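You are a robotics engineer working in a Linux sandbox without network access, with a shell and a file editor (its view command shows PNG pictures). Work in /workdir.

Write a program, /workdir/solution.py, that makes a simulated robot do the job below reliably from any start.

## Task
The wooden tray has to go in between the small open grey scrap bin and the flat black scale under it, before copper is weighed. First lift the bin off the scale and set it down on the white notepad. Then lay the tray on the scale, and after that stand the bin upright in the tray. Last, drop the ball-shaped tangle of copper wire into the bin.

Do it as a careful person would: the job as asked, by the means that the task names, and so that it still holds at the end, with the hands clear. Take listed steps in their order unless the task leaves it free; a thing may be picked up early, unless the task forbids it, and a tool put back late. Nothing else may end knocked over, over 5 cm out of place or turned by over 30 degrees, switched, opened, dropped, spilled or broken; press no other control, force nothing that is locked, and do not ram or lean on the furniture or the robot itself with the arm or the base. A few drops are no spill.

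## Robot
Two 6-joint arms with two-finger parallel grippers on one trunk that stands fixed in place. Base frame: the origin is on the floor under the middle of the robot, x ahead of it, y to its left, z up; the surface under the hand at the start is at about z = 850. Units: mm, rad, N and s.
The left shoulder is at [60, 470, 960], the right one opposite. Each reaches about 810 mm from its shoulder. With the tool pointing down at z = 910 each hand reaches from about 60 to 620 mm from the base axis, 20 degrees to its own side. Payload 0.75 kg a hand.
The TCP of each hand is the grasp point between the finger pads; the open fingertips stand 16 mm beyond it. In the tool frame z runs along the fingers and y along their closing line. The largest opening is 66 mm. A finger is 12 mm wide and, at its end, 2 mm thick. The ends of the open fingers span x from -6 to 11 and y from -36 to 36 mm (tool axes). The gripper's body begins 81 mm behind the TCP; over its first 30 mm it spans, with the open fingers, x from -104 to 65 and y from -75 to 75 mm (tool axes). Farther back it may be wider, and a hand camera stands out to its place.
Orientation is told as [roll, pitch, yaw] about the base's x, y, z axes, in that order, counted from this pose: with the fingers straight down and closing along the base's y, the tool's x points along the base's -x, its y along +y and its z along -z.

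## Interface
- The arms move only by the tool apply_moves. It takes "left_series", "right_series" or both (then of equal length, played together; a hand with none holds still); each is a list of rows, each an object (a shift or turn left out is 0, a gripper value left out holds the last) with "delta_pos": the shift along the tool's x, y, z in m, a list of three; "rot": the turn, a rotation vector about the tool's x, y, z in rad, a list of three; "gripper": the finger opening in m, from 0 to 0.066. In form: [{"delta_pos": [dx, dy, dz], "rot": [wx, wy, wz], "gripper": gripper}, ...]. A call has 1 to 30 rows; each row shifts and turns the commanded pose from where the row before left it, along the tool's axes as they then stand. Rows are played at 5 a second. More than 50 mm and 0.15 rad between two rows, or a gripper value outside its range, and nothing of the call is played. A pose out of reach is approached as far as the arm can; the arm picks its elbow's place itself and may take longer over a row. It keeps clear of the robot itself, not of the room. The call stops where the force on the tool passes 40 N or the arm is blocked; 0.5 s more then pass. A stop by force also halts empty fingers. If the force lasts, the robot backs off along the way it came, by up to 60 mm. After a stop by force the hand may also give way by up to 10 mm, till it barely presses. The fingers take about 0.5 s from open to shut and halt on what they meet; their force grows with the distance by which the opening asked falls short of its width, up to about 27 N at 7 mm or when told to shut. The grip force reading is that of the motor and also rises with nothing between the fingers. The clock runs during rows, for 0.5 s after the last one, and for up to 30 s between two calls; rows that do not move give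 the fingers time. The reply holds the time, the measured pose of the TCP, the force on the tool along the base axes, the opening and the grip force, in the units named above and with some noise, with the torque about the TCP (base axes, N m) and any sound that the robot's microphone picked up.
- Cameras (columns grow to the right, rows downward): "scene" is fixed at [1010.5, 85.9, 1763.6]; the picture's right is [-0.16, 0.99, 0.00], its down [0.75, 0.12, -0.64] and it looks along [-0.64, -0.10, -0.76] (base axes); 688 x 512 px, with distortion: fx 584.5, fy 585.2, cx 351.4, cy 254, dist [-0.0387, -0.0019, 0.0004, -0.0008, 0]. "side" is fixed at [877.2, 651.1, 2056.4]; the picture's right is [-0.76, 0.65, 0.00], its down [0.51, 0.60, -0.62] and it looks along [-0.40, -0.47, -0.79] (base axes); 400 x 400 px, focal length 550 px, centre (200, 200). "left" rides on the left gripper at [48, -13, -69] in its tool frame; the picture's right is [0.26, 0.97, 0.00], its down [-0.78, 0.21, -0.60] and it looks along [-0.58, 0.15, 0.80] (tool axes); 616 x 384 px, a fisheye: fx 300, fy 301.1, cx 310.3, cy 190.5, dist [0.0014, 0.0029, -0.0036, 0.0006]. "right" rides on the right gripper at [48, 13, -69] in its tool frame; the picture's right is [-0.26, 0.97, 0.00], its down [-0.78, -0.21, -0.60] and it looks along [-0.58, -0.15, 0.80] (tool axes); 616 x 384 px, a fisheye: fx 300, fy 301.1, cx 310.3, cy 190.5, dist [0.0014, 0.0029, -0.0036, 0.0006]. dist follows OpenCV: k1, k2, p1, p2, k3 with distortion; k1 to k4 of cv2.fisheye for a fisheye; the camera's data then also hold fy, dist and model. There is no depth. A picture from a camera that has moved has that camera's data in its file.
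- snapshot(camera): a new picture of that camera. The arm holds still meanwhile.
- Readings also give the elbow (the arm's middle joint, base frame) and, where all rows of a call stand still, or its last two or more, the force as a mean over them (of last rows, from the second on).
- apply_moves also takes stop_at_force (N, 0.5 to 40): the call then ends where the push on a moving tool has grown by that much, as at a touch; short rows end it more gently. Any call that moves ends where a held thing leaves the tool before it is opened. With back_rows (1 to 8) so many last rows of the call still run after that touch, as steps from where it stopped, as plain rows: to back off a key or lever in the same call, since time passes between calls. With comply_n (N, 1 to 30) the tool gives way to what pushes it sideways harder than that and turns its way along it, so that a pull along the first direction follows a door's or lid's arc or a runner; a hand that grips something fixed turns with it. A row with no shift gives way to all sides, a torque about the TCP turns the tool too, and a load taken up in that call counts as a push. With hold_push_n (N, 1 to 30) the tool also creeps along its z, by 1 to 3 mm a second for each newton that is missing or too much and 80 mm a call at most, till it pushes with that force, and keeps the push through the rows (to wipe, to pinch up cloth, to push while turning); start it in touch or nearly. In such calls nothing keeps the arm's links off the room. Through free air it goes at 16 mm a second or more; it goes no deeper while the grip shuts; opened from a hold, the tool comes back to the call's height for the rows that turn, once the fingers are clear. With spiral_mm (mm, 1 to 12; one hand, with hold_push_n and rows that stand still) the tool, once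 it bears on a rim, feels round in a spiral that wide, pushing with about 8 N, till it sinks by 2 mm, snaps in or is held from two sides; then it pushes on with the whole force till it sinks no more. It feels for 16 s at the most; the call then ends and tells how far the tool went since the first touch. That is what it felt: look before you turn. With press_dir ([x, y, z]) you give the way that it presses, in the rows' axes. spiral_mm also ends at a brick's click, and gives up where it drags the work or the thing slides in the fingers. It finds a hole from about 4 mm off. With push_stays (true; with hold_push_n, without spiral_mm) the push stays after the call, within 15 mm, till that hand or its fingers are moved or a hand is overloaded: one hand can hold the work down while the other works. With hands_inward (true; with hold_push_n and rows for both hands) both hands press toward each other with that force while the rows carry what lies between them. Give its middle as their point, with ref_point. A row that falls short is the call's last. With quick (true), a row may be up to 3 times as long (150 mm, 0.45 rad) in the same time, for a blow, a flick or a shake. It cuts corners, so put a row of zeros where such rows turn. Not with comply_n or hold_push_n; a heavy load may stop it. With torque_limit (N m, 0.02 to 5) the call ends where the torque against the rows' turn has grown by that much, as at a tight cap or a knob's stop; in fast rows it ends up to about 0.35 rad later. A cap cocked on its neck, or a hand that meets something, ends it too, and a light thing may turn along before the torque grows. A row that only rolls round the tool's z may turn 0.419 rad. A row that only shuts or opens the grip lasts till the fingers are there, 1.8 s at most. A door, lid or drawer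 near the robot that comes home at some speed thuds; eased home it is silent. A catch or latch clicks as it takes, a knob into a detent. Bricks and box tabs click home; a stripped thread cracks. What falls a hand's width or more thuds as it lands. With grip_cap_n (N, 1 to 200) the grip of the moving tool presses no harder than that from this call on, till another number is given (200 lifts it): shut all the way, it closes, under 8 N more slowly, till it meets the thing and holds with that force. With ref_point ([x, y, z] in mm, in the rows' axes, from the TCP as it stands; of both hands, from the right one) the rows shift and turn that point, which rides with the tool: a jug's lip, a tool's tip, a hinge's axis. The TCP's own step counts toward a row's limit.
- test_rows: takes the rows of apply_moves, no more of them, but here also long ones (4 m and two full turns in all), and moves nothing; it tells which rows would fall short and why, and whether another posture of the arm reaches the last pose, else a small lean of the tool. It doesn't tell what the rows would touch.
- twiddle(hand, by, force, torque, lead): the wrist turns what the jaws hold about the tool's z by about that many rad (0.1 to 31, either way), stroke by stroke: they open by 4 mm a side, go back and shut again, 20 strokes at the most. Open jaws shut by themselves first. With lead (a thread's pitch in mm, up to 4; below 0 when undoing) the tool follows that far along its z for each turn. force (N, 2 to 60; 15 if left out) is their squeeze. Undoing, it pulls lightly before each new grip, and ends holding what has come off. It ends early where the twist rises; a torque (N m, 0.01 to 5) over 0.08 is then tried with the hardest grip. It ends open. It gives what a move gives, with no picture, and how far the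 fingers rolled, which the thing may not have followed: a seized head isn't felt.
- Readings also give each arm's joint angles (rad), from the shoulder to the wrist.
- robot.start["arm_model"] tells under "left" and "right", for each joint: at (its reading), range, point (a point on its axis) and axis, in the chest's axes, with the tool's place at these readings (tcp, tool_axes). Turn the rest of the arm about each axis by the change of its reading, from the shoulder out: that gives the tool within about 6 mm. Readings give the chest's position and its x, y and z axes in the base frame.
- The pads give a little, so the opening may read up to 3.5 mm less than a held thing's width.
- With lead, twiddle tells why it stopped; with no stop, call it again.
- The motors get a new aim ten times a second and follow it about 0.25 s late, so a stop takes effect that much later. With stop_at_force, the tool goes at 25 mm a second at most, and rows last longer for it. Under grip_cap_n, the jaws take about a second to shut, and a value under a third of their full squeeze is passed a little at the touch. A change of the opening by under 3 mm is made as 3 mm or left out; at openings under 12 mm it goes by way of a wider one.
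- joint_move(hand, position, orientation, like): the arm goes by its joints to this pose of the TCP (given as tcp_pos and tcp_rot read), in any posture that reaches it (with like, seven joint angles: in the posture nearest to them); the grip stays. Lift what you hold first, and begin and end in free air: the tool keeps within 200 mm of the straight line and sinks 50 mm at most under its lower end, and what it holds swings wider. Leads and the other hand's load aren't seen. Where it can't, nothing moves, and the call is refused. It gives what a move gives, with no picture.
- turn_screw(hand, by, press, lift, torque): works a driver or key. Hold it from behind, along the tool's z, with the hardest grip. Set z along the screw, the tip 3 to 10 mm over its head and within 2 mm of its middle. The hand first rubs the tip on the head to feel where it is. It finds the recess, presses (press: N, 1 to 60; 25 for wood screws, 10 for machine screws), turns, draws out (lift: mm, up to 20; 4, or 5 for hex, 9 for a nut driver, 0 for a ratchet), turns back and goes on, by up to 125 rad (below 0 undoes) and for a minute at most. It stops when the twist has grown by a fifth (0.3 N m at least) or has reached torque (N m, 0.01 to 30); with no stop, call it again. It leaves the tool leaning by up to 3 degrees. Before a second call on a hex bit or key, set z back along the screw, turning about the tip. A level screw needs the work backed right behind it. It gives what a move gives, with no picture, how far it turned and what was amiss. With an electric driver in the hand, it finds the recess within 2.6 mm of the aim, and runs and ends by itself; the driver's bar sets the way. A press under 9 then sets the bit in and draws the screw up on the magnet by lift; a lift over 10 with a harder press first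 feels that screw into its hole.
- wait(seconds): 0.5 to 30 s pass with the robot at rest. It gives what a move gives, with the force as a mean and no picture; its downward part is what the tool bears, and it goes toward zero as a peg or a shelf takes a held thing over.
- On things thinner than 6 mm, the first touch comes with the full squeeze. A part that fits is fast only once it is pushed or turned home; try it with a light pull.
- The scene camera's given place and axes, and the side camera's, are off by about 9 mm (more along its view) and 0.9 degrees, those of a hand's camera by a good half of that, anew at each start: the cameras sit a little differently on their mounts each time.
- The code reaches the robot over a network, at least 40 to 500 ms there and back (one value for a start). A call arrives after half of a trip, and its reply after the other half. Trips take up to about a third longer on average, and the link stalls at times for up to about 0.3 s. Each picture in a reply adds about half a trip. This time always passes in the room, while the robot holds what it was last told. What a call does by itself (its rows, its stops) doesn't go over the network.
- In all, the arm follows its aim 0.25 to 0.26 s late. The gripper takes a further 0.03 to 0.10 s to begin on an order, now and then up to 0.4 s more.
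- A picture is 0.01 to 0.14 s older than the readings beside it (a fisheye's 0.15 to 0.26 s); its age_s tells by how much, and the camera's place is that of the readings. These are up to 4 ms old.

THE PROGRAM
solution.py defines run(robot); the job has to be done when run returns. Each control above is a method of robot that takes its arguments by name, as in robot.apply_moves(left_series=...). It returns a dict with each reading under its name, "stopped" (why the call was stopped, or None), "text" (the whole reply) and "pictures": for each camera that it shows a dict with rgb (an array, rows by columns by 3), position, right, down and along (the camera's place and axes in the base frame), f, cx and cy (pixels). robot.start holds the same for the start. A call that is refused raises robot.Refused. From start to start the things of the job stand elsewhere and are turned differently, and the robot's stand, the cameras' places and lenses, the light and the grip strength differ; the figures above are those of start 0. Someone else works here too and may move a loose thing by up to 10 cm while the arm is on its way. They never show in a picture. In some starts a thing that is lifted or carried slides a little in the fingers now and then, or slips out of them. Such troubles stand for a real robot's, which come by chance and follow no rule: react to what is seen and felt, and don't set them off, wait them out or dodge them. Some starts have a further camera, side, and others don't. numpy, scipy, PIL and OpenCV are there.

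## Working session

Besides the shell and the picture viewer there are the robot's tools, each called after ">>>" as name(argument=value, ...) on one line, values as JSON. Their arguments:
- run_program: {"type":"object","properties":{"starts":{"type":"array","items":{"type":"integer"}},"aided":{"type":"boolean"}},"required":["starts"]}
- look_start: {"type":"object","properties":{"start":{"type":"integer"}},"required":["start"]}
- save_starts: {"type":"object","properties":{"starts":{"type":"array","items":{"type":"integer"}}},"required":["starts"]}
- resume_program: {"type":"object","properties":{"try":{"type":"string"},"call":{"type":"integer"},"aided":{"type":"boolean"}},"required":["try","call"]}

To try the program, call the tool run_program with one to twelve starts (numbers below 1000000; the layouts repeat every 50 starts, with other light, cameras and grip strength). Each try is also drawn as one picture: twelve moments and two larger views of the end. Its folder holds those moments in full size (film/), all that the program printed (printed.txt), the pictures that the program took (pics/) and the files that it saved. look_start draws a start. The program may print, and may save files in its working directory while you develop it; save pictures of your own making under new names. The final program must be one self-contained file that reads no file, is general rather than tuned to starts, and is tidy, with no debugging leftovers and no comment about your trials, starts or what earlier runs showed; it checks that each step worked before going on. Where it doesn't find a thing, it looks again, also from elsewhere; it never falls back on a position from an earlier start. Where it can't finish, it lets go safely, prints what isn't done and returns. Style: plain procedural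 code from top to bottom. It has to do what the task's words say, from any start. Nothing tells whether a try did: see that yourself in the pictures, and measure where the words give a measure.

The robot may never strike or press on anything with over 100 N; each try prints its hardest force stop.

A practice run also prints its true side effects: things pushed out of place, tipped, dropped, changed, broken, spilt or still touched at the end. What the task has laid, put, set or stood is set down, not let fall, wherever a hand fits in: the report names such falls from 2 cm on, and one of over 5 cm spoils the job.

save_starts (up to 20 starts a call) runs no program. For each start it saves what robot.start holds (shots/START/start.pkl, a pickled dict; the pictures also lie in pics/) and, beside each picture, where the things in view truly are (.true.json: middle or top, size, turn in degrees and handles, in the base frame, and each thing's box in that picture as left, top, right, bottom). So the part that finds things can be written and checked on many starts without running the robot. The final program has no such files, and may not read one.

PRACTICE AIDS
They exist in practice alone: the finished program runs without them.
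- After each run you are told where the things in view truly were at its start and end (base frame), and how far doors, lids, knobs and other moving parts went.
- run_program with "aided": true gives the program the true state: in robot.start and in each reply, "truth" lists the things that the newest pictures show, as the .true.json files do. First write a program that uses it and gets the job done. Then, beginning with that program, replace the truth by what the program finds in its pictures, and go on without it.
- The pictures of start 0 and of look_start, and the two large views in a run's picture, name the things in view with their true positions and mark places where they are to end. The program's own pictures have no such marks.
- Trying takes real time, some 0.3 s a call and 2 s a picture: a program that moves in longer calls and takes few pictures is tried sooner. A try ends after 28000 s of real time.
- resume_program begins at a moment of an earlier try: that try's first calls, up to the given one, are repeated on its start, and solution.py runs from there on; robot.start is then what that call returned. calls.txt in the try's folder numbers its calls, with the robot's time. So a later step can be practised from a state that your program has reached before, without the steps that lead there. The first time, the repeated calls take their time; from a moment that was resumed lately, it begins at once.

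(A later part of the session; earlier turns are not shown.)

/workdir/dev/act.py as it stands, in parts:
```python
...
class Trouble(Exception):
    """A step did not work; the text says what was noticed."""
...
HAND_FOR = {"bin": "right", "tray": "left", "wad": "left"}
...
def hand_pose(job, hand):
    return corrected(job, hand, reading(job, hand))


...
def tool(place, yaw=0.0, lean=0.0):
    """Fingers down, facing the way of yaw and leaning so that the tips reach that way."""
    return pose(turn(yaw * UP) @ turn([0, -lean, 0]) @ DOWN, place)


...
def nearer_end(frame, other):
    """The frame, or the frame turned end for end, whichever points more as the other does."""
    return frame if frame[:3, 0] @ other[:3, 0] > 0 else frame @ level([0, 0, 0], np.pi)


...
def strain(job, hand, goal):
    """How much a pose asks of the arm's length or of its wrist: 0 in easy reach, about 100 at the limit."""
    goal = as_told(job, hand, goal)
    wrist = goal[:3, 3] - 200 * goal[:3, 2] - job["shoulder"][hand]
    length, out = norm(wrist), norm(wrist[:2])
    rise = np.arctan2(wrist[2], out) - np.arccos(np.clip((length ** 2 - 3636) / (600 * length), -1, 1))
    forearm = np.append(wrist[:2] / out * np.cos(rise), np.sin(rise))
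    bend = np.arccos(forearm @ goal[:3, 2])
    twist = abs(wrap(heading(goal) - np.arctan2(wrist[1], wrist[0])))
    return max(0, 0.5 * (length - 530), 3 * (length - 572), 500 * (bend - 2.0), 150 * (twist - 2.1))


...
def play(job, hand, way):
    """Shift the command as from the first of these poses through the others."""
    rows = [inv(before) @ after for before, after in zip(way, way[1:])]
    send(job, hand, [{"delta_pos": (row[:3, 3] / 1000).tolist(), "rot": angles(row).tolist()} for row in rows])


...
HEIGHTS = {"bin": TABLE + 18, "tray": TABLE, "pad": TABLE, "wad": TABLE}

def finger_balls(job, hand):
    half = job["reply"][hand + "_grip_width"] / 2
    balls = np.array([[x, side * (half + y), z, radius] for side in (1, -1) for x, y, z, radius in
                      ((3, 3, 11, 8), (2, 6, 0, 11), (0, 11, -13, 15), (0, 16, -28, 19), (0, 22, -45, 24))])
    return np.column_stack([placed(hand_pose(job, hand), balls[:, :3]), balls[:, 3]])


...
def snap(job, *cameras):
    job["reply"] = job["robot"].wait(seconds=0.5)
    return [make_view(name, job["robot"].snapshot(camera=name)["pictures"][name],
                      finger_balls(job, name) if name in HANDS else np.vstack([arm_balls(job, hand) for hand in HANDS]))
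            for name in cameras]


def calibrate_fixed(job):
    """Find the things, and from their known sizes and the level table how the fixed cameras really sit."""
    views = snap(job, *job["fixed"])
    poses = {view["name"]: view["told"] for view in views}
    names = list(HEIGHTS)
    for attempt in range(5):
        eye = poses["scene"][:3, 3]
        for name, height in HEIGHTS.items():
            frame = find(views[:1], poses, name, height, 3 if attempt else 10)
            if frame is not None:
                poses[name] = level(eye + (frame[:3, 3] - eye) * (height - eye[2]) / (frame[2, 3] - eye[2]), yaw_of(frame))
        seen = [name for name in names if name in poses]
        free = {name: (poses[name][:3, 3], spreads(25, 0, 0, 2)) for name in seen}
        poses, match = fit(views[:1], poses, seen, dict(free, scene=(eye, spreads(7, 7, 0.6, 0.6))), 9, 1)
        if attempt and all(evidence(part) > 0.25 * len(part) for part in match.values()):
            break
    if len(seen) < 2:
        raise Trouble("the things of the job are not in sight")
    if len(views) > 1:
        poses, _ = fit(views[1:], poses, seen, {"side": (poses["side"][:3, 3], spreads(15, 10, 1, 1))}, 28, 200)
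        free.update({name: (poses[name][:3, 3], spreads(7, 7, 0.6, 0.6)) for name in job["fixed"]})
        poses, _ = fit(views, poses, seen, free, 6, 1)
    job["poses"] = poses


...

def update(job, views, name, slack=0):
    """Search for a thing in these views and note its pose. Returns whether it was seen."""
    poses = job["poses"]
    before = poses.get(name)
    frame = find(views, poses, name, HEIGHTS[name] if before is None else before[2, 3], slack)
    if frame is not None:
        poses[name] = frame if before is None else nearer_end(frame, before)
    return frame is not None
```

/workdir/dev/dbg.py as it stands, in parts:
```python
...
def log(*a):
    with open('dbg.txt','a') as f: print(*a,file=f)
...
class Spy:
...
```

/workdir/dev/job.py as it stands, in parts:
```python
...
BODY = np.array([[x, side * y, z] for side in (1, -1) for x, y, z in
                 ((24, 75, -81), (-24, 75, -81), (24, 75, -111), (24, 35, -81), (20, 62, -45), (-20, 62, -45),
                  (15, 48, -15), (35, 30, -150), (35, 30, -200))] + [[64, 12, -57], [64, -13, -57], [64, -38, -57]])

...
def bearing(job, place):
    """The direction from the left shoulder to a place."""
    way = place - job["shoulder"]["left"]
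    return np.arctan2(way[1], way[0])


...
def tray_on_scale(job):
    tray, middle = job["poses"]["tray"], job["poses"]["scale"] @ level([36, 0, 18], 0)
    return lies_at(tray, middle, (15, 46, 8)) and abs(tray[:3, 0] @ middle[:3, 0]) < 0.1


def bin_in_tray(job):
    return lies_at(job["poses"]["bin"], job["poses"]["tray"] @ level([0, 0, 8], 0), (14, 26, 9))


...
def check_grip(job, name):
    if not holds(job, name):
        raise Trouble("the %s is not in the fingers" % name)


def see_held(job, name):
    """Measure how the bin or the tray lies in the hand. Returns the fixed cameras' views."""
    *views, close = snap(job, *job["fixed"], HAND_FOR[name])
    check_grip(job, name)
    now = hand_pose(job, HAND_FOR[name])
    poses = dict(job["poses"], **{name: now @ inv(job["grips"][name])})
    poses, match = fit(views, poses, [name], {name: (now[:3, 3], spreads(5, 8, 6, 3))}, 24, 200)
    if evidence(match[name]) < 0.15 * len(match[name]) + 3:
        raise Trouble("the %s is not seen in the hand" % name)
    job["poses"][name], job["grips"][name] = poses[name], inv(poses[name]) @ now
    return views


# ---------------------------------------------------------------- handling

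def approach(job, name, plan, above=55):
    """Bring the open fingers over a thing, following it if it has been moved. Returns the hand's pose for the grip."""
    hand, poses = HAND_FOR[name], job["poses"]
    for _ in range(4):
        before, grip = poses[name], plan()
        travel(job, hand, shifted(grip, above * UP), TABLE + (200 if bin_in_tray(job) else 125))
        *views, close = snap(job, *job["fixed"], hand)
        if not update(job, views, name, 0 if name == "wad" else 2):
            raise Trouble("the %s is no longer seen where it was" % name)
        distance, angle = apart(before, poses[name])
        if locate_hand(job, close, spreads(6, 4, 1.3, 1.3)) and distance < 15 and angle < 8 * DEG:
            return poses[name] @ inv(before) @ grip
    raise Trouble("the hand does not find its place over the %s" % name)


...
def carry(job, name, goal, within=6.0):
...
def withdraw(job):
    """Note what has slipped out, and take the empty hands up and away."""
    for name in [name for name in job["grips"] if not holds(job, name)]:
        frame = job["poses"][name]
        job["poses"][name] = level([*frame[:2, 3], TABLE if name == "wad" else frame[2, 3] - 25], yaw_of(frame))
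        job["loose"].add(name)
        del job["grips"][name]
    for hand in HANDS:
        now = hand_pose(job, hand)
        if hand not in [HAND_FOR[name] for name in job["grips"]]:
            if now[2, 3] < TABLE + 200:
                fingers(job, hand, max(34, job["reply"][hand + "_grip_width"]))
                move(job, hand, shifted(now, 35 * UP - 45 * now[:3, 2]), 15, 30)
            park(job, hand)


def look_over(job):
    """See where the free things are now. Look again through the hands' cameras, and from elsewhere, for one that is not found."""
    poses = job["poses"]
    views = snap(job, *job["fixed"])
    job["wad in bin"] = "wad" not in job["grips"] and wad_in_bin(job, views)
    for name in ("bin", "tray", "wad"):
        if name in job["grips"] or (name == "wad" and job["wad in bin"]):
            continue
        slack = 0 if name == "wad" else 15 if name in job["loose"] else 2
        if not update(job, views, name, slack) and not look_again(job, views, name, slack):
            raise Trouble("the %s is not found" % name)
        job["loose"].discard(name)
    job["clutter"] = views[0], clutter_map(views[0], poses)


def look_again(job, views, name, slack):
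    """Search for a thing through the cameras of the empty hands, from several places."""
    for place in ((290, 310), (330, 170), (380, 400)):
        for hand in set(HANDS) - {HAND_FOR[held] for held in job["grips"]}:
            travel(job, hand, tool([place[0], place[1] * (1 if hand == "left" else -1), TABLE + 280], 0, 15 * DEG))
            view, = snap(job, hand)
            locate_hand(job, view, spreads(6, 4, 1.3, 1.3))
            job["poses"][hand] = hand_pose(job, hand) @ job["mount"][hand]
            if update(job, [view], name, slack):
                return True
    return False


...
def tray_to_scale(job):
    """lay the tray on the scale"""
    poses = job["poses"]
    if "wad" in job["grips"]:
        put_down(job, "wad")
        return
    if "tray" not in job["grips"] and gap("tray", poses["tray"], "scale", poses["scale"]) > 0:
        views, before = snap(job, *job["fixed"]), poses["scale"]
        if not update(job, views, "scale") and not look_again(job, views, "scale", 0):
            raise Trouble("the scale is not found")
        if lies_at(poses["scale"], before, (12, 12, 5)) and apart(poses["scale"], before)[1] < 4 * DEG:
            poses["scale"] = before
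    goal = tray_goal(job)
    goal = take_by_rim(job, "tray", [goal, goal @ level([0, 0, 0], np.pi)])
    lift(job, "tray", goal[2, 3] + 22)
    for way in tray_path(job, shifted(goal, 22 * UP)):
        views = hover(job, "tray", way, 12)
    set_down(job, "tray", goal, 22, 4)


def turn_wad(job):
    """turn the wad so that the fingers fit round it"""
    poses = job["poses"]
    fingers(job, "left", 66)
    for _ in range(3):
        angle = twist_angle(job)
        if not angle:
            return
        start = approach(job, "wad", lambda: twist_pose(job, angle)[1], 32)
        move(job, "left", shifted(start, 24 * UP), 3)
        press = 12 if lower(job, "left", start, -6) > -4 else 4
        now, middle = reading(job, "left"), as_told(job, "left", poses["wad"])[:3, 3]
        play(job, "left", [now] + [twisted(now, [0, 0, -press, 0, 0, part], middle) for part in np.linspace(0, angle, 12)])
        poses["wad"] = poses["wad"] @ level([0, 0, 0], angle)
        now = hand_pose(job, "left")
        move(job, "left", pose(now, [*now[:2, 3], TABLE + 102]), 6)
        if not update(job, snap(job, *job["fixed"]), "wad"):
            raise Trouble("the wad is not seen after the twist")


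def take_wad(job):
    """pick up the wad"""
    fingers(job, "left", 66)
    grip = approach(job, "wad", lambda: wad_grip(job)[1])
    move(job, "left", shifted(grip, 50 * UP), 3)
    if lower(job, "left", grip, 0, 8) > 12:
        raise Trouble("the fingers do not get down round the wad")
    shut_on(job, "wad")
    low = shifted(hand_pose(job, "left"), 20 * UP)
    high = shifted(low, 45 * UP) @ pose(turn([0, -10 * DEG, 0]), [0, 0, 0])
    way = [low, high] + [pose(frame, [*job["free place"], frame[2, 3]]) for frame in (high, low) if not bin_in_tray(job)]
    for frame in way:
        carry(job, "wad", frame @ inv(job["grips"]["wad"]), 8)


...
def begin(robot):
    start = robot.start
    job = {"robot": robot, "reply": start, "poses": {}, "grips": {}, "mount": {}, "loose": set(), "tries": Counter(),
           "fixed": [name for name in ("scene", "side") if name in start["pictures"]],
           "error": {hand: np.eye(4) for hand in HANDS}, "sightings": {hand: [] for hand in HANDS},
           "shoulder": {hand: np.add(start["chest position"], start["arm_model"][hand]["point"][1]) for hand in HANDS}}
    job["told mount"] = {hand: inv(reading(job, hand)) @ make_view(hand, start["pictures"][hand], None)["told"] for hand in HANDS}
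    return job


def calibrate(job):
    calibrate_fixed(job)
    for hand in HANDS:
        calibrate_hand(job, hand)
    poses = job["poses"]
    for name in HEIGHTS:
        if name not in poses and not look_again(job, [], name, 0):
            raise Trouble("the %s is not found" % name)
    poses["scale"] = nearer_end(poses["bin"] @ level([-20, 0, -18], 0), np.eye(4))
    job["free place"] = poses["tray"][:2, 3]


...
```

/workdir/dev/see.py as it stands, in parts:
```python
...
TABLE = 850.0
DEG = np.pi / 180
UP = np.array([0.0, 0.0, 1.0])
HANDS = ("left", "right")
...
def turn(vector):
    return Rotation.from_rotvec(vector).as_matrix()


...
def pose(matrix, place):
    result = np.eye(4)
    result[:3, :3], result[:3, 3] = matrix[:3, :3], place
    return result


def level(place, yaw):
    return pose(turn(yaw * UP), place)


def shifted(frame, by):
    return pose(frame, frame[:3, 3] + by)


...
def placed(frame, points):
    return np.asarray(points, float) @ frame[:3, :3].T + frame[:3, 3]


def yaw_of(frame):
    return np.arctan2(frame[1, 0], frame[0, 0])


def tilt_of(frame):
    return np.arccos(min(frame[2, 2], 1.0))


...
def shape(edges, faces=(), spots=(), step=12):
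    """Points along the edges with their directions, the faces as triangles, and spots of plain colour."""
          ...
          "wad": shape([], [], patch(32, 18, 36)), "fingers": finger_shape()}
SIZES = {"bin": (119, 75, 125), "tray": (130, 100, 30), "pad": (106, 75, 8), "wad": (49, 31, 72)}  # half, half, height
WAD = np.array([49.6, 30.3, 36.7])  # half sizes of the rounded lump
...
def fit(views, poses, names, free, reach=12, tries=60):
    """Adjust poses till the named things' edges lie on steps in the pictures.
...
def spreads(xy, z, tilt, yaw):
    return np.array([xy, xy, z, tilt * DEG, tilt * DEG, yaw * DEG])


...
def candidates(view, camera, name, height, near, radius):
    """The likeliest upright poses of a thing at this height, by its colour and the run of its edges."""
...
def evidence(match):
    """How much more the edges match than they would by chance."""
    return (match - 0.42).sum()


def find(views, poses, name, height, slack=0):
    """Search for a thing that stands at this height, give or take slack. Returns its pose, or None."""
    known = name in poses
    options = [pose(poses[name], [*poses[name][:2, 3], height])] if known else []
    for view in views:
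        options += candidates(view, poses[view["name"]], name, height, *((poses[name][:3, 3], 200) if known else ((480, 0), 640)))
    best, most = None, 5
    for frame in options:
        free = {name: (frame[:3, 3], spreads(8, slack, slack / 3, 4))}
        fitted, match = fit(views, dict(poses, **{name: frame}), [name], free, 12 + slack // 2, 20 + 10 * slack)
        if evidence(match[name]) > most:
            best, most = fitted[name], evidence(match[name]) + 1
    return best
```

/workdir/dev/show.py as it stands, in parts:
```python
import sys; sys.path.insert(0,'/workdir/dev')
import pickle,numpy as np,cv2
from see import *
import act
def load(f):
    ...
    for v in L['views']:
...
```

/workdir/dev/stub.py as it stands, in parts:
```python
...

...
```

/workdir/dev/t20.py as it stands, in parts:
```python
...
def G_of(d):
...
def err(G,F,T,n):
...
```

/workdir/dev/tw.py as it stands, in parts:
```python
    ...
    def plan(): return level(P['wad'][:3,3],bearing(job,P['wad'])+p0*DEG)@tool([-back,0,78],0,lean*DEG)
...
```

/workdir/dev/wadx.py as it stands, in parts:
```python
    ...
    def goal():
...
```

```bash
cd /workdir; python3 - <<'E'
s=open('dev/act.py').read()
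a=s.index('def update(job, views, name, slack=0):')
s=s[:a]+'''def support(job, name, frame):
    """The height of the top that lies under the middle of a thing."""
    poses = job["poses"]
    for other, top in (("tray", 8), ("scale", 18), ("pad", 8)):
        if name in HAND_FOR and other != name and other in poses and other not in job["grips"]:
            if (np.abs(placed(inv(poses[other]), frame[:3, 3])[:2]) < SIZES[other][:2]).all():
                return poses[other][2, 3] + top
    return TABLE


def update(job, views, name):
    """Search for a thing in these views and note its pose: flat on what is under it, unless the pictures speak against that.

    Returns whether it was seen.
    """
    poses = job["poses"]
    before = poses.get(name)
    height = HEIGHTS[name] if before is None else support(job, name, before)
    frame, score = find(views, poses, name, height, 15 if name in ("bin", "tray") else 0)
    if frame is None:
        return False
    flat = along_sight(poses[views[0]["name"]], frame, support(job, name, frame))
    fitted, match = fit(views, dict(poses, **{name: flat}), [name], {name: (flat[:3, 3], spreads(6, 0, 0, 3))}, 10, 20)
    if evidence(match[name]) > 0.8 * score - 2:
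        frame = fitted[name]
    poses[name] = frame if before is None else nearer_end(frame, before)
    return True
'''
s=s.replace('''            frame = find(views[:1], poses, name, height, 3 if attempt else 10)
            if frame is not None:
                poses[name] = level(eye + (frame[:3, 3] - eye) * (height - eye[2]) / (frame[2, 3] - eye[2]), yaw_of(frame))
''','''            frame, _ = find(views[:1], poses, name, height, 3 if attempt else 10)
            if frame is not None:
                poses[name] = along_sight(poses["scene"], frame, height)
''')
s=s.replace('''def finger_balls(job, hand):''','''def along_sight(camera, frame, height):
    """The level pose at this height that the camera sees in the same direction as the frame."""
    ray = (frame - camera)[:3, 3]
    return level(camera[:3, 3] + ray * (height - camera[2, 3]) / ray[2], yaw_of(frame))


def finger_balls(job, hand):''')
s=s.replace('''    return max(0, 0.5 * (length - 530), 3 * (length - 572), 500 * (bend - 2.0), 150 * (twist - 2.1))''','''    stoop = rise - np.arctan2(goal[2, 2], goal[:2, 2] @ wrist[:2] / out)
    return max(0, 0.5 * (length - 530), 3 * (length - 572), 500 * (bend - 2.0), 150 * (twist - 2.1), 100 * (0.2 - stoop))''')
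open('dev/act.py','w').write(s)

s=open('dev/see.py').read()
s=s.replace('''Returns its pose, or None."""
    known = name in poses
    options = [pose(poses[name], [*poses[name][:2, 3], height])] if known else []''','''Returns its pose, or None, and the evidence."""
    known = name in poses
    options = [poses[name], level([*poses[name][:2, 3], height], yaw_of(poses[name]))] if known else []''')
s=s.replace('''evidence(match[name]) + 1
    return best''','''evidence(match[name]) + 1
    return best, most''')
open('dev/see.py','w').write(s)

s=open('dev/job.py').read()
s=s.replace('''update(job, views, name, 0 if name == "wad" else 2)''','update(job, views, name)')
s=s.replace('''        slack = 0 if name == "wad" else 15 if name in job["loose"] else 2
        if not update(job, views, name, slack) and not look_again(job, views, name, slack):''','''        if not update(job, views, name) and not look_again(job, name):''')
s=s.replace('''        job["loose"].discard(name)
''','').replace('''        job["loose"].add(name)
''','').replace('''    job["loose"].add(name)
''','').replace(' "loose": set(),','')
s=s.replace('def look_again(job, views, name, slack):','def look_again(job, name):').replace('update(job, [view], name, slack)','update(job, [view], name)')
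s=s.replace('look_again(job, views, "scale", 0)','look_again(job, "scale")').replace('look_again(job, [], name, 0)','look_again(job, name)')
a=s.index('def see_held('); b=s.index('# ---------------------------------------------------------------- handling')
s=s[:a]+'''def see_held(job, name):
    """Measure how the bin or the tray lies in the hand. Returns the fixed cameras' views."""
    hand = HAND_FOR[name]
    views = snap(job, *job["fixed"], hand)
    check_grip(job, name)
    now = hand_pose(job, hand)
    poses = dict(job["poses"], **{name: now @ inv(job["grips"][name]), hand: now @ job["mount"][hand]})
    free = {name: (now[:3, 3], spreads(5, 8, 6, 3)), hand: (now[:3, 3], spreads(3, 2, 1.5, 1.5))}
    poses, match = fit(views, poses, [name], free, 24, 200)
    if evidence(match[name]) < 0.1 * len(match[name]) + 3:
        raise Trouble("the %s is not seen in the hand" % name)
    job["poses"][name], job["grips"][name] = poses[name], inv(poses[name]) @ now
    return views[:-1]


'''+s[b:]
s=s.replace('''                 ((24, 75, -81), (-24, 75, -81), (24, 75, -111), (24, 35, -81), (20, 62, -45), (-20, 62, -45),
                  (15, 48, -15), (35, 30, -150), (35, 30, -200))] + [[64, 12, -57], [64, -13, -57], [64, -38, -57]])''','''                 ((24, 75, -81), (-24, 75, -81), (24, 75, -111), (24, 35, -81), (22, 68, -63), (20, 62, -45), (-20, 62, -45),
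                  (18, 57, -35), (17, 53, -25), (15, 48, -15), (13, 43, -5), (11, 39, 5), (35, 30, -150), (35, 30, -200))]
                + [[64, y, z] for y in (12, -13, -38) for z in (-57, -75)])''')
a=s.index('    low = shifted(hand_pose(job, "left"), 20 * UP)'); b=s.index('    for frame in way:\n        carry(job, "wad"')
s=s[:a]+'''    now = hand_pose(job, "left")
    way = [shifted(now, 20 * UP), shifted(now, 65 * UP) @ pose(turn([0, -10 * DEG, 0]), [0, 0, 0])]
    if not bin_in_tray(job):
        way += [tool(job["free place"] + height * UP, bearing(job, job["free place"]), 15 * DEG) for height in (120, 78)]
'''+s[b:]
s=s.replace('job["free place"] = poses["tray"][:2, 3]','job["free place"] = poses["tray"][:3, 3]')
open('dev/job.py','w').write(s)
E
grep -n 'loose\|slack' dev/job.py dev/act.py; cd dev; cat > t21.py <<'E'
from t20 import *
import time
def one(d):
    G=G_of(d); R=[]; txt=open(d+'/dbg.txt').read(); k=None
    for l in txt.split('\n'):
        m=re.match(r'  snap (\d+)',l)
        if m: k=int(m[1])
        m=re.match(r'< update True  \| (bin|tray|pad|wad)',l)
        if m and k%3==0:
            n=m[1]; L,V=load(d+'/look%03d.pkl'%k); V=[v for v in V if v['name'] not in HANDS]; o=[]
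            for views in (V[:1],V):
                job=dict(L['job'],poses=dict(L['job']['poses'])); t=time.time(); ok=act.update(job,views,n); F=job['poses'][n]
                o.append(np.append(err(G,F,L['truth'],n),[ok,tilt_of(F)>1e-3,time.time()-t]))
            R.append((d[14:],k,n,np.array(o)))
    return R
if __name__=='__main__':
    R=sum(Pool(2).map(one,sorted(glob.glob('/workdir/runs/02[34]_*'))),[])
    np.set_printoptions(precision=2)
    for n in('bin','tray','wad','pad'):
        E=np.array([r[3] for r in R if r[2]==n]); print(n,len(E))
        for i in range(E.shape[1]): print(' ',i,np.sqrt((E[:,i,:5]**2).mean(0)),np.abs(E[:,i,:5]).max(0),E[:,i,5:].mean(0))
    for r in R:
        if r[3][:,6].any() or np.abs(r[3][:,:3]).max()>3.5: print(*r[:3],r[3][:,:7].round(1).tolist())
E
export OMP_NUM_THREADS=1 OPENBLAS_NUM_THREADS=1; time python3 t21.py
```

```text
multiprocessing.pool.RemoteTraceback: 
"""
Traceback (most recent call last):
  File "/workdir/dev/t21.py", line 12, in one
    job=dict(L['job'],poses=dict(L['job']['poses'])); t=time.time(); ok=act.update(job,views,n); F=job['poses'][n]
                                                                        ~~~~~~~~~~^^^^^^^^^^^^^
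  File "/workdir/dev/act.py", line 305, in update
    height = HEIGHTS[name] if before is None else support(job, name, before)
                                                  ~~~~~~~^^^^^^^^^^^^^^^^^^^
  File "/workdir/dev/act.py", line 293, in support
    if (np.abs(placed(inv(poses[other]), frame[:3, 3])[:2]) < SIZES[other][:2]).all():
                                                              ~~~~~^^^^^^^
KeyError: 'scale'
"""

The above exception was the direct cause of the following exception:

Traceback (most recent call last):
  File "/workdir/dev/t21.py", line 17, in <module>
    R=sum(Pool(2).map(one,sorted(glob.glob('/workdir/runs/02[34]_*'))),[])
          ~~~~~~~~~~~^^^^^^^^^^^^^^^^^^^^^^^^^^^^^^^^^^^^^^^^^^^^^^^^^
KeyError: 'scale'

real	0m1.034s
user	0m0.915s
sys	0m0.200s
```

```bash
cd /workdir/dev; python3 - <<'E'
s=open('see.py').read()
s=s.replace('''"pad": (106, 75, 8), "wad": (49, 31, 72)}  # half, half, height''','''"pad": (106, 75, 8), "scale": (110, 85, 18), "wad": (49, 31, 72)}''').replace('SIZES = {','# Half length, half width and height.\nSIZES = {')
open('see.py','w').write(s)
s=open('act.py').read()
s=s.replace('''    poses = job["poses"]
    for other, top in''','''    poses = job["poses"]
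    if "scale" not in poses:
        return HEIGHTS[name]
    for other, top in''').replace('other != name and other in poses and other','other != name and other')
s=s.replace('''    height = HEIGHTS[name] if before is None else support(job, name, before)
    frame, score = find(views, poses, name, height, 15''','''    frame, score = find(views, poses, name, support(job, name, before), 15''')
open('act.py','w').write(s)
E
export OMP_NUM_THREADS=1 OPENBLAS_NUM_THREADS=1; time python3 t21.py
```

```text
bin 43
  0 [0.54 0.64 0.72 0.36 0.15] [1.48 1.13 1.61 1.04 0.99] [1.   0.02 0.82]
  1 [0.59 0.75 0.72 0.36 0.15] [1.56 1.92 1.61 1.04 0.99] [1.   0.02 1.74]
tray 37
  0 [0.28 0.41 0.07 0.25 0.  ] [0.7  0.79 0.07 0.49 0.  ] [1.   0.   0.69]
  1 [0.26 0.4  0.07 0.26 0.  ] [0.6  0.79 0.07 0.5  0.  ] [1.   0.   1.46]
wad 18
  0 [0.39 0.67 0.07 0.98 0.  ] [0.84 1.41 0.07 1.87 0.  ] [1.   0.   0.13]
  1 [0.49 0.65 0.07 0.9  0.  ] [1.14 1.31 0.07 1.74 0.  ] [1.   0.   0.25]
pad 4
  0 [0.07 0.96 0.07 0.27 0.  ] [0.13 1.15 0.07 0.45 0.  ] [1.   0.   0.19]
  1 [0.23 1.01 0.07 0.31 0.  ] [0.42 1.15 0.07 0.45 0.  ] [1.   0.   0.31]
024_start10 264 bin [[-1.0, 0.5, 0.2, 1.0, 1.0, 1.0, 1.0], [-1.0, 0.5, 0.2, 1.0, 1.0, 1.0, 1.0]]
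real	1m44.802s
user	3m16.469s
sys	0m1.202s
```

```bash
cd /workdir; f(){ cut -c1-150 | grep -v '^> see_held\|snap\|^< fingers'; }; grep -B12 -A12 '#125 ' runs/024_start8/dbg.txt | f; python3 - <<'E'
import glob,re,numpy as np
# all sudden changes of the grip seen in the hand, and odd finger forces while holding
for d in sorted(glob.glob('/workdir/runs/02[1-4]_*')):
    held={'l':0,'r':0}; ctx=''
    for l in open(d+'/dbg.txt'):
        if l.startswith('> ') and l.split()[1] in 'bin_to_pad tray_to_scale take_wad bin_to_tray drop_wad'.split(): ctx=l.split()[1]
        if l.startswith('> fingers'): held[l.split()[2][0]]=1 if l.split()[3]=='0' else 0
        m=re.match(r'  #(\d+) t\S+ (\w) .* g([\d.]+)/(\d+)',l)
        if m and held[m[2]]:
            w,f=float(m[3]),int(m[4])
            if held[m[2]]==1: w0,f0=w,f
            elif abs(w-w0)>0.9 or f<f0-6: print(d[14:],ctx,'#'+m[1],'move',held[m[2]]-1,w0,f0,'->',w,f); w0,f0=w,f
            held[m[2]]+=1
E
```

```text
  #116 t180.9 l n4 [295.5 388.8 893.5] [  -1.3  -13.9 -105.7] cmd [ 6.3 -0.4 28.7] miss [-0.7  1.2 -2.6] p-22.3 g9.7/29 F[  1   0 -14]
  #117 t182.7 l n4 [296.4 387.9 916.8] [  -0.5  -13.8 -104.9] cmd [ 1.4 -0.6 23.3] miss [-0.5 -0.3  0. ] p-22.7 g9.7/29 F[  1   1 -15]
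< see_held [-1.2 95.1 27.3]  | tray [394.4 364.9 902.4] y76.6 t1.6 (e [-1.3 -0.7 -2.6] 1 T1)
> hover tray [394.  364.9 890. ] 12
< see_held [-1.  95.  27.5]  | tray [394.9 364.6 903.1] y76.6 t1.5 (e [-1.8  0.  -2.8] 1 T1)
> hover tray [394.  162.4 890. ] 12
  #124 t189.8 l n5 [293.3 353.3 916.3] [  -0.7  -13.2 -102.9] cmd [ -1.9 -37.1  -7.6] miss [-3.5  3.  -1.5] p-2.8 g9.7/29 F[-11   5  -3]
  #125 t192.2 l n6 [297.6 321.9 918.9] [   0.6  -13.5 -101.8] cmd [  3.3 -40.2   1.4] miss [1.  8.8 1.2] p-6.9 g0.0/22 F[ 3 -2  1]
! hover Trouble('the left arm stopped in row 5 (left hand): the held thing left the tool; the commanded pose is now the measured one')
! tray_to_scale Trouble('the left arm stopped in row 5 (left hand): the held thing left the tool; the commanded pose is now the measured one')
> fingers left 34
  #126 t194.1 l n4 [297.7 322.4 918.7] [   0.6  -13.3 -101.8] cmd [0. 0. 0.] miss [ 0.1  0.5 -0.2] p-6.8 g34.0/0 F[-1  2 -1]
  #127 t195.6 l n3 [296.5 325.2 942.7] [   0.2  -13.6 -102.1] cmd [ 2.   3.1 31.2] miss [-1.7 -0.9 -2.2] p-15.0 g34.0/0 F[ 0 -2 -9]
  #128 t197.1 l n3 [299.2 329.6 971.4] [   0.8  -13.3 -101.8] cmd [ 2.4  4.8 28.4] miss [ 0.3 -0.4  0.3] p-15.8 g34.0/0 F[ 1 -1 -9]
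  #129 t198.6 l n3 [300.3 334.9 997.5] [   0.5  -13.5 -101.5] cmd [ 0.4  4.3 25.8] miss [0.7 1.  0.3] p-15.7 g34.0/0 F[ 1 -2 -9]
> travel left [ 290.  310. 1130.]
  #130 t200.6 l n6 [ 295.8  329.1 1041.2] [ -0.3 -11.8 -67.5] cmd [-4.8 -7.5 44. ] miss [ 0.3  1.7 -0.3] p-15.4 g34.0/0 F[ 2  1 -8]
  #131 t202.8 l n6 [ 290.6  319.9 1087.3] [  0.9 -10.1 -34.6] cmd [-4.3 -9.2 44.5] miss [-0.9  0.   1.6] p-11.5 g34.0/0 F[-1  2 -8]
  #132 t204.8 l n6 [ 288.7  310.2 1128.8] [ 2. -8. -1.] cmd [-0.2 -9.5 37.3] miss [ 1.1 -2.1 -1.4] p-4.3 g34.0/0 F[ -6   7 -10]
021_start16 drop_wad #277 move 10 2.6 30 -> 62.0 28
021_start32 take_wad #224 move 7 61.8 31 -> 60.6 28
021_start32 drop_wad #299 move 10 2.7 31 -> 60.6 27
021_start37 drop_wad #280 move 9 2.6 33 -> 62.1 32
021_start9 drop_wad #380 move 2 2.6 33 -> 60.0 33
022_start14 drop_wad #287 move 14 2.7 33 -> 60.1 33
022_start2 drop_wad #241 move 13 2.6 33 -> 60.0 32
022_start3 drop_wad #249 move 13 2.6 32 -> 60.0 32
022_start4 drop_wad #530 move 14 2.6 32 -> 59.6 32
022_start5 bin_to_tray #202 move 3 2.6 34 -> 0.0 24
022_start5 drop_wad #279 move 12 2.6 33 -> 59.4 32
022_start6 drop_wad #258 move 13 2.7 28 -> 61.6 27
023_start1 drop_wad #293 move 13 2.4 33 -> 59.6 31
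023_start14 bin_to_tray #227 move 1 2.7 33 -> 8.3 1
023_start14 bin_to_tray #228 move 2 8.3 1 -> 2.7 33
023_start14 drop_wad #312 move 14 2.7 33 -> 59.4 33
023_start17 drop_wad #271 move 15 2.7 33 -> 60.0 33
023_start20 drop_wad #298 move 15 2.7 29 -> 59.7 29
023_start25 drop_wad #299 move 15 2.8 33 -> 59.6 32
023_start31 bin_to_pad #33 move 1 2.7 33 -> 5.3 1
023_start31 drop_wad #305 move 13 2.7 33 -> 59.7 33
023_start4 drop_wad #333 move 14 2.6 33 -> 59.2 33
023_start7 drop_wad #281 move 12 2.7 29 -> 59.8 28
024_start10 drop_wad #242 move 14 2.8 25 -> 59.6 25
024_start11 drop_wad #230 move 14 2.7 33 -> 59.9 33
024_start12 drop_wad #241 move 12 2.7 25 -> 59.6 25
024_start18 drop_wad #242 move 17 2.6 33 -> 60.0 32
024_start22 drop_wad #237 move 12 2.7 27 -> 59.4 27
024_start8 tray_to_scale #125 move 4 9.7 29 -> 0.0 22
024_start8 drop_wad #287 move 14 2.7 28 -> 59.5 28
```

```bash
cd /workdir; python3 - <<'E'
s=open('dev/see.py').read()
a=s.index('def find(')
s=s[:a]+'''def find(views, poses, name, height, slack=0):
    """Search for a thing that stands at this height, give or take slack: near its last place first, then all over the table.

    Returns its pose, or None, and the evidence for it.
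    """
    best, most, options, areas = None, 5, [], [((480, 0), 640)]
    if name in poses:
        options = [poses[name], level([*poses[name][:2, 3], height], yaw_of(poses[name]))]
        areas.insert(0, (poses[name][:2, 3], 200))
    for area in areas:
        enough = False
        for frame in options + [frame for view in views for frame in candidates(view, poses[view["name"]], name, height, *area)]:
            free = {name: (frame[:3, 3], spreads(8, slack, slack / 3, 4))}
            fitted, match = fit(views, dict(poses, **{name: frame}), [name], free, 12 + slack // 2, 20 + 10 * slack)
            if evidence(match[name]) > most:
                best, most, enough = fitted[name], evidence(match[name]) + 1, match[name].mean() > 0.65
        if enough:
            break
    return best, most
'''
open('dev/see.py','w').write(s)
E
cat > dev/inject.py <<'E'
"""development only: open the fingers at a chosen moment of a carry, to practise the recovery"""
import os
from stub import *
from see import *
def arm(plan):
    n=int(os.getcwd().split('start')[-1].split('/')[0]); todo=list(plan[n]); play=act.play
    def wrapped(job,hand,way):
        play(job,hand,way)
        if todo:
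            name,cond=todo[0]
            if name in job['grips'] and act.HAND_FOR[name]==hand:
                F=act.hand_pose(job,hand)@inv(job['grips'][name]); P=job['poses']
                if cond(F[:3,3]-P['scale'][:3,3],job):
                    todo.pop(0); dbg.log('* moved INJECT',name,F[:3,3].round())
                    job['reply']=job['robot'].apply_moves(**{hand+'_series':[{'gripper':0.066 if name=='wad' else 0.02},{},{},{'gripper':0},{},{},{}]})
                    raise act.Trouble('injected')
    act.play=J.play=wrapped
E
cat > solution.py <<'E'
import sys; sys.path.insert(0,'/workdir/dev')
from inject import *
def run(robot):
    arm({2:[('bin',lambda d,j:d[1]<-85),('tray',lambda d,j:d[1]<150),('wad',lambda d,j:d[0]<110 and d[2]>50),('bin',lambda d,j:J.tray_on_scale(j) and d[1]>-150)],
         18:[('tray',lambda d,j:d[1]<90),('bin',lambda d,j:J.tray_on_scale(j) and d[1]>-70),('wad',lambda d,j:d[2]>140)],
         11:[('bin',lambda d,j:J.tray_on_scale(j) and d[1]>-110),('wad',lambda d,j:d[2]>140 and d[1]<200)],
         13:[('wad',lambda d,j:d[0]<150 and d[2]>50),('bin',lambda d,j:J.tray_on_scale(j) and d[1]>-190),('wad',lambda d,j:d[2]>140 and d[1]<260)]})
    J.run(dbg.Spy(robot))
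E
```

```text
(no output)
```

>>> run_program(starts=[2,18,11,13], aided=true)

```text
start 2: the program ran to its end; ended at 687 s after 410 calls; force stops 0; side effects: none; picture: runs/025_start2/film.png
truly, at the start (base frame, mm): parts bin middle [460.0, 40.0, 931.0], turned 90.0 degrees; notepad middle [393.0, -191.0, 854.0], turned -96.0 degrees; wooden tray middle [367.0, 326.0, 865.0], turned 99.0 degrees; kitchen scale pan top [458.0, 40.0, 868.0], turned -90.0 degrees; wooden tray top [367.0, 326.0, 858.0], turned 99.0 degrees; tangled copper wad middle [618.0, 195.0, 886.0], turned 109.0 degrees; parts bin top [460.0, 40.0, 873.0], turned 90.0 degrees; kitchen scale middle [440.0, 40.0, 859.0], turned -90.0 degrees; steel rule middle [624.0, -464.0, 851.0], turned 122.0 degrees
truly, at the end (base frame, mm): parts bin middle [466.0, 32.0, 938.0], turned -1.0 degrees; notepad middle [393.0, -191.0, 854.0], turned -96.0 degrees; wooden tray middle [468.0, 36.0, 883.0], turned 90.0 degrees; tangled copper wad middle [492.0, 39.0, 916.0], turned 21.0 degrees; kitchen scale tare button middle [354.0, -15.0, 869.0], slid to -0.0 (shut 0.0, open 2.0); kitchen scale middle [440.0, 40.0, 859.0], turned -90.0 degrees; varnish tin lid middle [600.0, -210.0, 857.0], turned 90.0 degrees; copper wire hank middle [622.0, 340.0, 858.0], turned 42.0 degrees
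truly, parts that move: kitchen scale tare button slides from 0 (shut) to 2 (open) mm: 0.5 at the start, -0 to 0.6 on the way, -0 at the end; small red pliers handle turns from 0 (shut) to 32 (open) degrees: 0 at the start, 0 to 0 on the way, 0 at the end
Trouble: injected
Trouble: injected
Trouble: injected
Trouble: injected
Trouble: the bin slides in the fingers
The job is done.

start 18: the program ran to its end; ended at 939 s after 676 calls; force stops 0; side effects: copper wad on the floor; picture: runs/025_start18/film.png
truly, at the start (base frame, mm): parts bin middle [510.0, 40.0, 931.0], turned 90.0 degrees; notepad middle [452.0, -251.0, 854.0], turned 163.0 degrees; wooden tray middle [421.0, 397.0, 865.0], turned -74.0 degrees; kitchen scale pan top [508.0, 40.0, 868.0], turned -90.0 degrees; wooden tray top [421.0, 397.0, 858.0], turned -74.0 degrees; tangled copper wad middle [670.0, 170.0, 886.0], turned 90.0 degrees; parts bin top [510.0, 40.0, 873.0], turned 90.0 degrees; kitchen scale middle [490.0, 40.0, 859.0], turned -90.0 degrees
truly, at the end (base frame, mm): parts bin middle [515.0, 15.0, 938.0], turned -179.0 degrees; notepad middle [452.0, -251.0, 854.0], turned 163.0 degrees; wooden tray middle [518.0, 17.0, 883.0], turned -90.0 degrees; wooden tray top [518.0, 17.0, 876.0], turned -90.0 degrees; tangled copper wad middle [-439.0, 293.0, 30.0], turned 64.0 degrees; parts bin top [515.0, 15.0, 880.0], turned -179.0 degrees; kitchen scale tare button middle [404.0, -15.0, 869.0], slid to -0.0 (shut 0.0, open 2.0); kitchen scale middle [490.0, 40.0, 859.0], turned -90.0 degrees
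truly, parts that move: kitchen scale tare button slides from 0 (shut) to 2 (open) mm: -0 at the start, -0 to 0.1 on the way, -0 at the end; small red pliers handle turns from 0 (shut) to 32 (open) degrees: 0 at the start, 0 to 0 on the way, 0 at the end
Trouble: injected
Trouble: injected
Trouble: the bin slides in the fingers
Trouble: injected
Trouble: the wad is not found
Trouble: the wad is not found
Trouble: the wad is not found
Trouble: the wad is not found
Trouble: the wad is not found
Trouble: the wad is not found
Trouble: the wad is not found
Trouble: the wad is not found
Trouble: the wad is not found
Trouble: the wad is not found
Trouble: the wad is not found
Trouble: the wad is not found
Not done: None

start 11: the program ran to its end; ended at 865 s after 675 calls; force stops 0; side effects: copper wad is still touched; picture: runs/025_start11/film.png
truly, at the start (base frame, mm): parts bin middle [460.0, -60.0, 931.0], turned 90.0 degrees; notepad middle [367.0, -311.0, 854.0], turned 79.0 degrees; wooden tray middle [370.0, 203.0, 865.0], turned 15.0 degrees; kitchen scale pan top [458.0, -60.0, 868.0], turned -90.0 degrees; wooden tray top [370.0, 203.0, 858.0], turned 15.0 degrees; tangled copper wad middle [603.0, 87.0, 886.0], turned 77.0 degrees; parts bin top [460.0, -60.0, 873.0], turned 90.0 degrees; kitchen scale middle [440.0, -60.0, 859.0], turned -90.0 degrees; kettle base plug middle [271.0, 800.0, 990.0], turned 90.0 degrees; copper wire hank middle [470.0, 680.0, 855.0], turned 69.0 degrees
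truly, at the end (base frame, mm): parts bin middle [466.0, -72.0, 938.0], turned 179.0 degrees; notepad middle [367.0, -311.0, 854.0], turned 79.0 degrees; wooden tray middle [467.0, -72.0, 883.0], turned -90.0 degrees; kitchen scale pan top [458.0, -60.0, 868.0], turned -90.0 degrees; wooden tray top [467.0, -72.0, 876.0], turned -90.0 degrees; tangled copper wad middle [219.0, 270.0, 853.0], turned 79.0 degrees; parts bin top [466.0, -72.0, 880.0], turned 179.0 degrees; kitchen scale tare button middle [354.0, -115.0, 869.0], slid to -0.0 (shut 0.0, open 2.0); kitchen scale middle [440.0, -60.0, 859.0], turned -90.0 degrees; varnish tin lid middle [600.0, -310.0, 857.0], turned 90.0 degrees; copper wire hank middle [621.0, 240.0, 858.0], turned 42.0 degrees
truly, parts that move: kitchen scale tare button slides from 0 (shut) to 2 (open) mm: -0 at the start, -0 to -0 on the way, -0 at the end; small red pliers handle turns from 0 (shut) to 32 (open) degrees: 0 at the start, 0 to 0 on the way, 0 at the end
Trouble: injected
Trouble: the bin slides in the fingers
Trouble: injected
Trouble: the wad is not found
Trouble: the wad is not found
Trouble: the wad is not found
Trouble: the wad is not found
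Trouble: the wad is not found
Trouble: the wad is not found
Trouble: the wad is not found
Trouble: the wad is not found
Trouble: the wad is not found
Trouble: the wad is not found
Trouble: the wad is not found
Trouble: the wad is not found
Trouble: the wad is not found
Not done: None

start 13: the program ran to its end; ended at 795 s after 578 calls; force stops 0; side effects: none; picture: runs/025_start13/film.png
truly, at the start (base frame, mm): parts bin middle [460.0, -10.0, 931.0], turned 90.0 degrees; notepad middle [381.0, -249.0, 854.0], turned -172.0 degrees; wooden tray middle [400.0, 323.0, 865.0], turned 98.0 degrees; kitchen scale pan top [458.0, -10.0, 868.0], turned -90.0 degrees; wooden tray top [400.0, 323.0, 858.0], turned 98.0 degrees; tangled copper wad middle [628.0, 108.0, 886.0], turned 5.0 degrees; parts bin top [460.0, -10.0, 873.0], turned 90.0 degrees; kitchen scale middle [440.0, -10.0, 859.0], turned -90.0 degrees; steel rule middle [624.0, -514.0, 851.0], turned 122.0 degrees
truly, at the end (base frame, mm): parts bin middle [469.0, -30.0, 938.0], turned 179.0 degrees; notepad middle [381.0, -249.0, 854.0], turned -172.0 degrees; wooden tray middle [468.0, -28.0, 883.0], turned 89.0 degrees; wooden tray top [468.0, -28.0, 876.0], turned 89.0 degrees; tangled copper wad middle [533.0, 155.0, 880.0], turned -34.0 degrees; parts bin top [469.0, -30.0, 880.0], turned 179.0 degrees; kitchen scale tare button middle [354.0, -65.0, 869.0], slid to -0.0 (shut 0.0, open 2.0); varnish tin lid middle [600.0, -260.0, 857.0], turned 90.0 degrees; kitchen scale middle [440.0, -10.0, 859.0], turned -90.0 degrees; copper wire hank middle [622.0, 290.0, 858.0], turned 42.0 degrees; green scrap carton middle [674.0, 354.0, 915.0], turned 51.0 degrees
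truly, parts that move: kitchen scale tare button slides from 0 (shut) to 2 (open) mm: -0 at the start, -0 to -0 on the way, -0 at the end; small red pliers handle turns from 0 (shut) to 32 (open) degrees: 0 at the start, 0 to 0 on the way, 0 at the end
Trouble: injected
Trouble: the hand does not find its place over the wad
Trouble: the hand does not find its place over the wad
Trouble: the hand does not find its place over the wad
Trouble: injected
Trouble: the bin slides in the fingers
Trouble: the wad is not found
Trouble: the fingers do not get down round the wad
Trouble: the wad is no longer seen where it was
Trouble: the wad is no longer seen where it was
Trouble: the wad is no longer seen where it was
Trouble: the wad is no longer seen where it was
Trouble: the wad is no longer seen where it was
Not done: None
```

```bash
cd /workdir; python3 dev/sumlog.py runs/025_*
```

```text
025_start11 btp tts take btt *INJECT bin [ 447. -154.  915.]#222 !#223 btt pd !#230 btt drop *INJECT wad [ 405.  144. 1019.]#295 !#296 look look look look look look look look look look look look look | F 35 160 | err upd 155.3 wad 392 hand 8.5 80 see 2.1 bin 266
025_start13 btp turn tts take *INJECT wad [574. 159. 917.]#198 !#199 take !#219 take !#251 take !#283 btt *INJECT bin [ 411. -190.  911.]#329 !#330 btt pd !#339 btt look take !#471 take !#487 take !#507 take !#527 take !#547 take !#567 | F 27 185 | err upd 8.6 wad 457 hand 8.5 79 see 1.2 bin 332
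025_start18 btp tts *INJECT tray [424.  85. 891.]#108 !#109 tts take btt *INJECT bin [519. -27. 914.]#247 !#248 btt pd !#256 btt drop *INJECT wad [ 410.  394. 1018.]#323 !#324 look look look look look look look look look look look look | F 30 25 | err upd 1208.3 wad 670 hand 8.9 349 see 2.7 bin 282
025_start2 btp *INJECT bin [433. -94. 894.]#45 !#46 btp tts *INJECT tray [370. 158. 890.]#140 !#141 tts take *INJECT wad [518. 236. 919.]#237 !#238 take *blue wire offcut [30.  6. -2.]#252 btt *INJECT bin [ 428. -113.  914.]#299 !#300 btt pd !#309 btt drop | F 32 24 | err upd 24.1 bin 315 hand 6.3 329 see 3.3 bin 292
```

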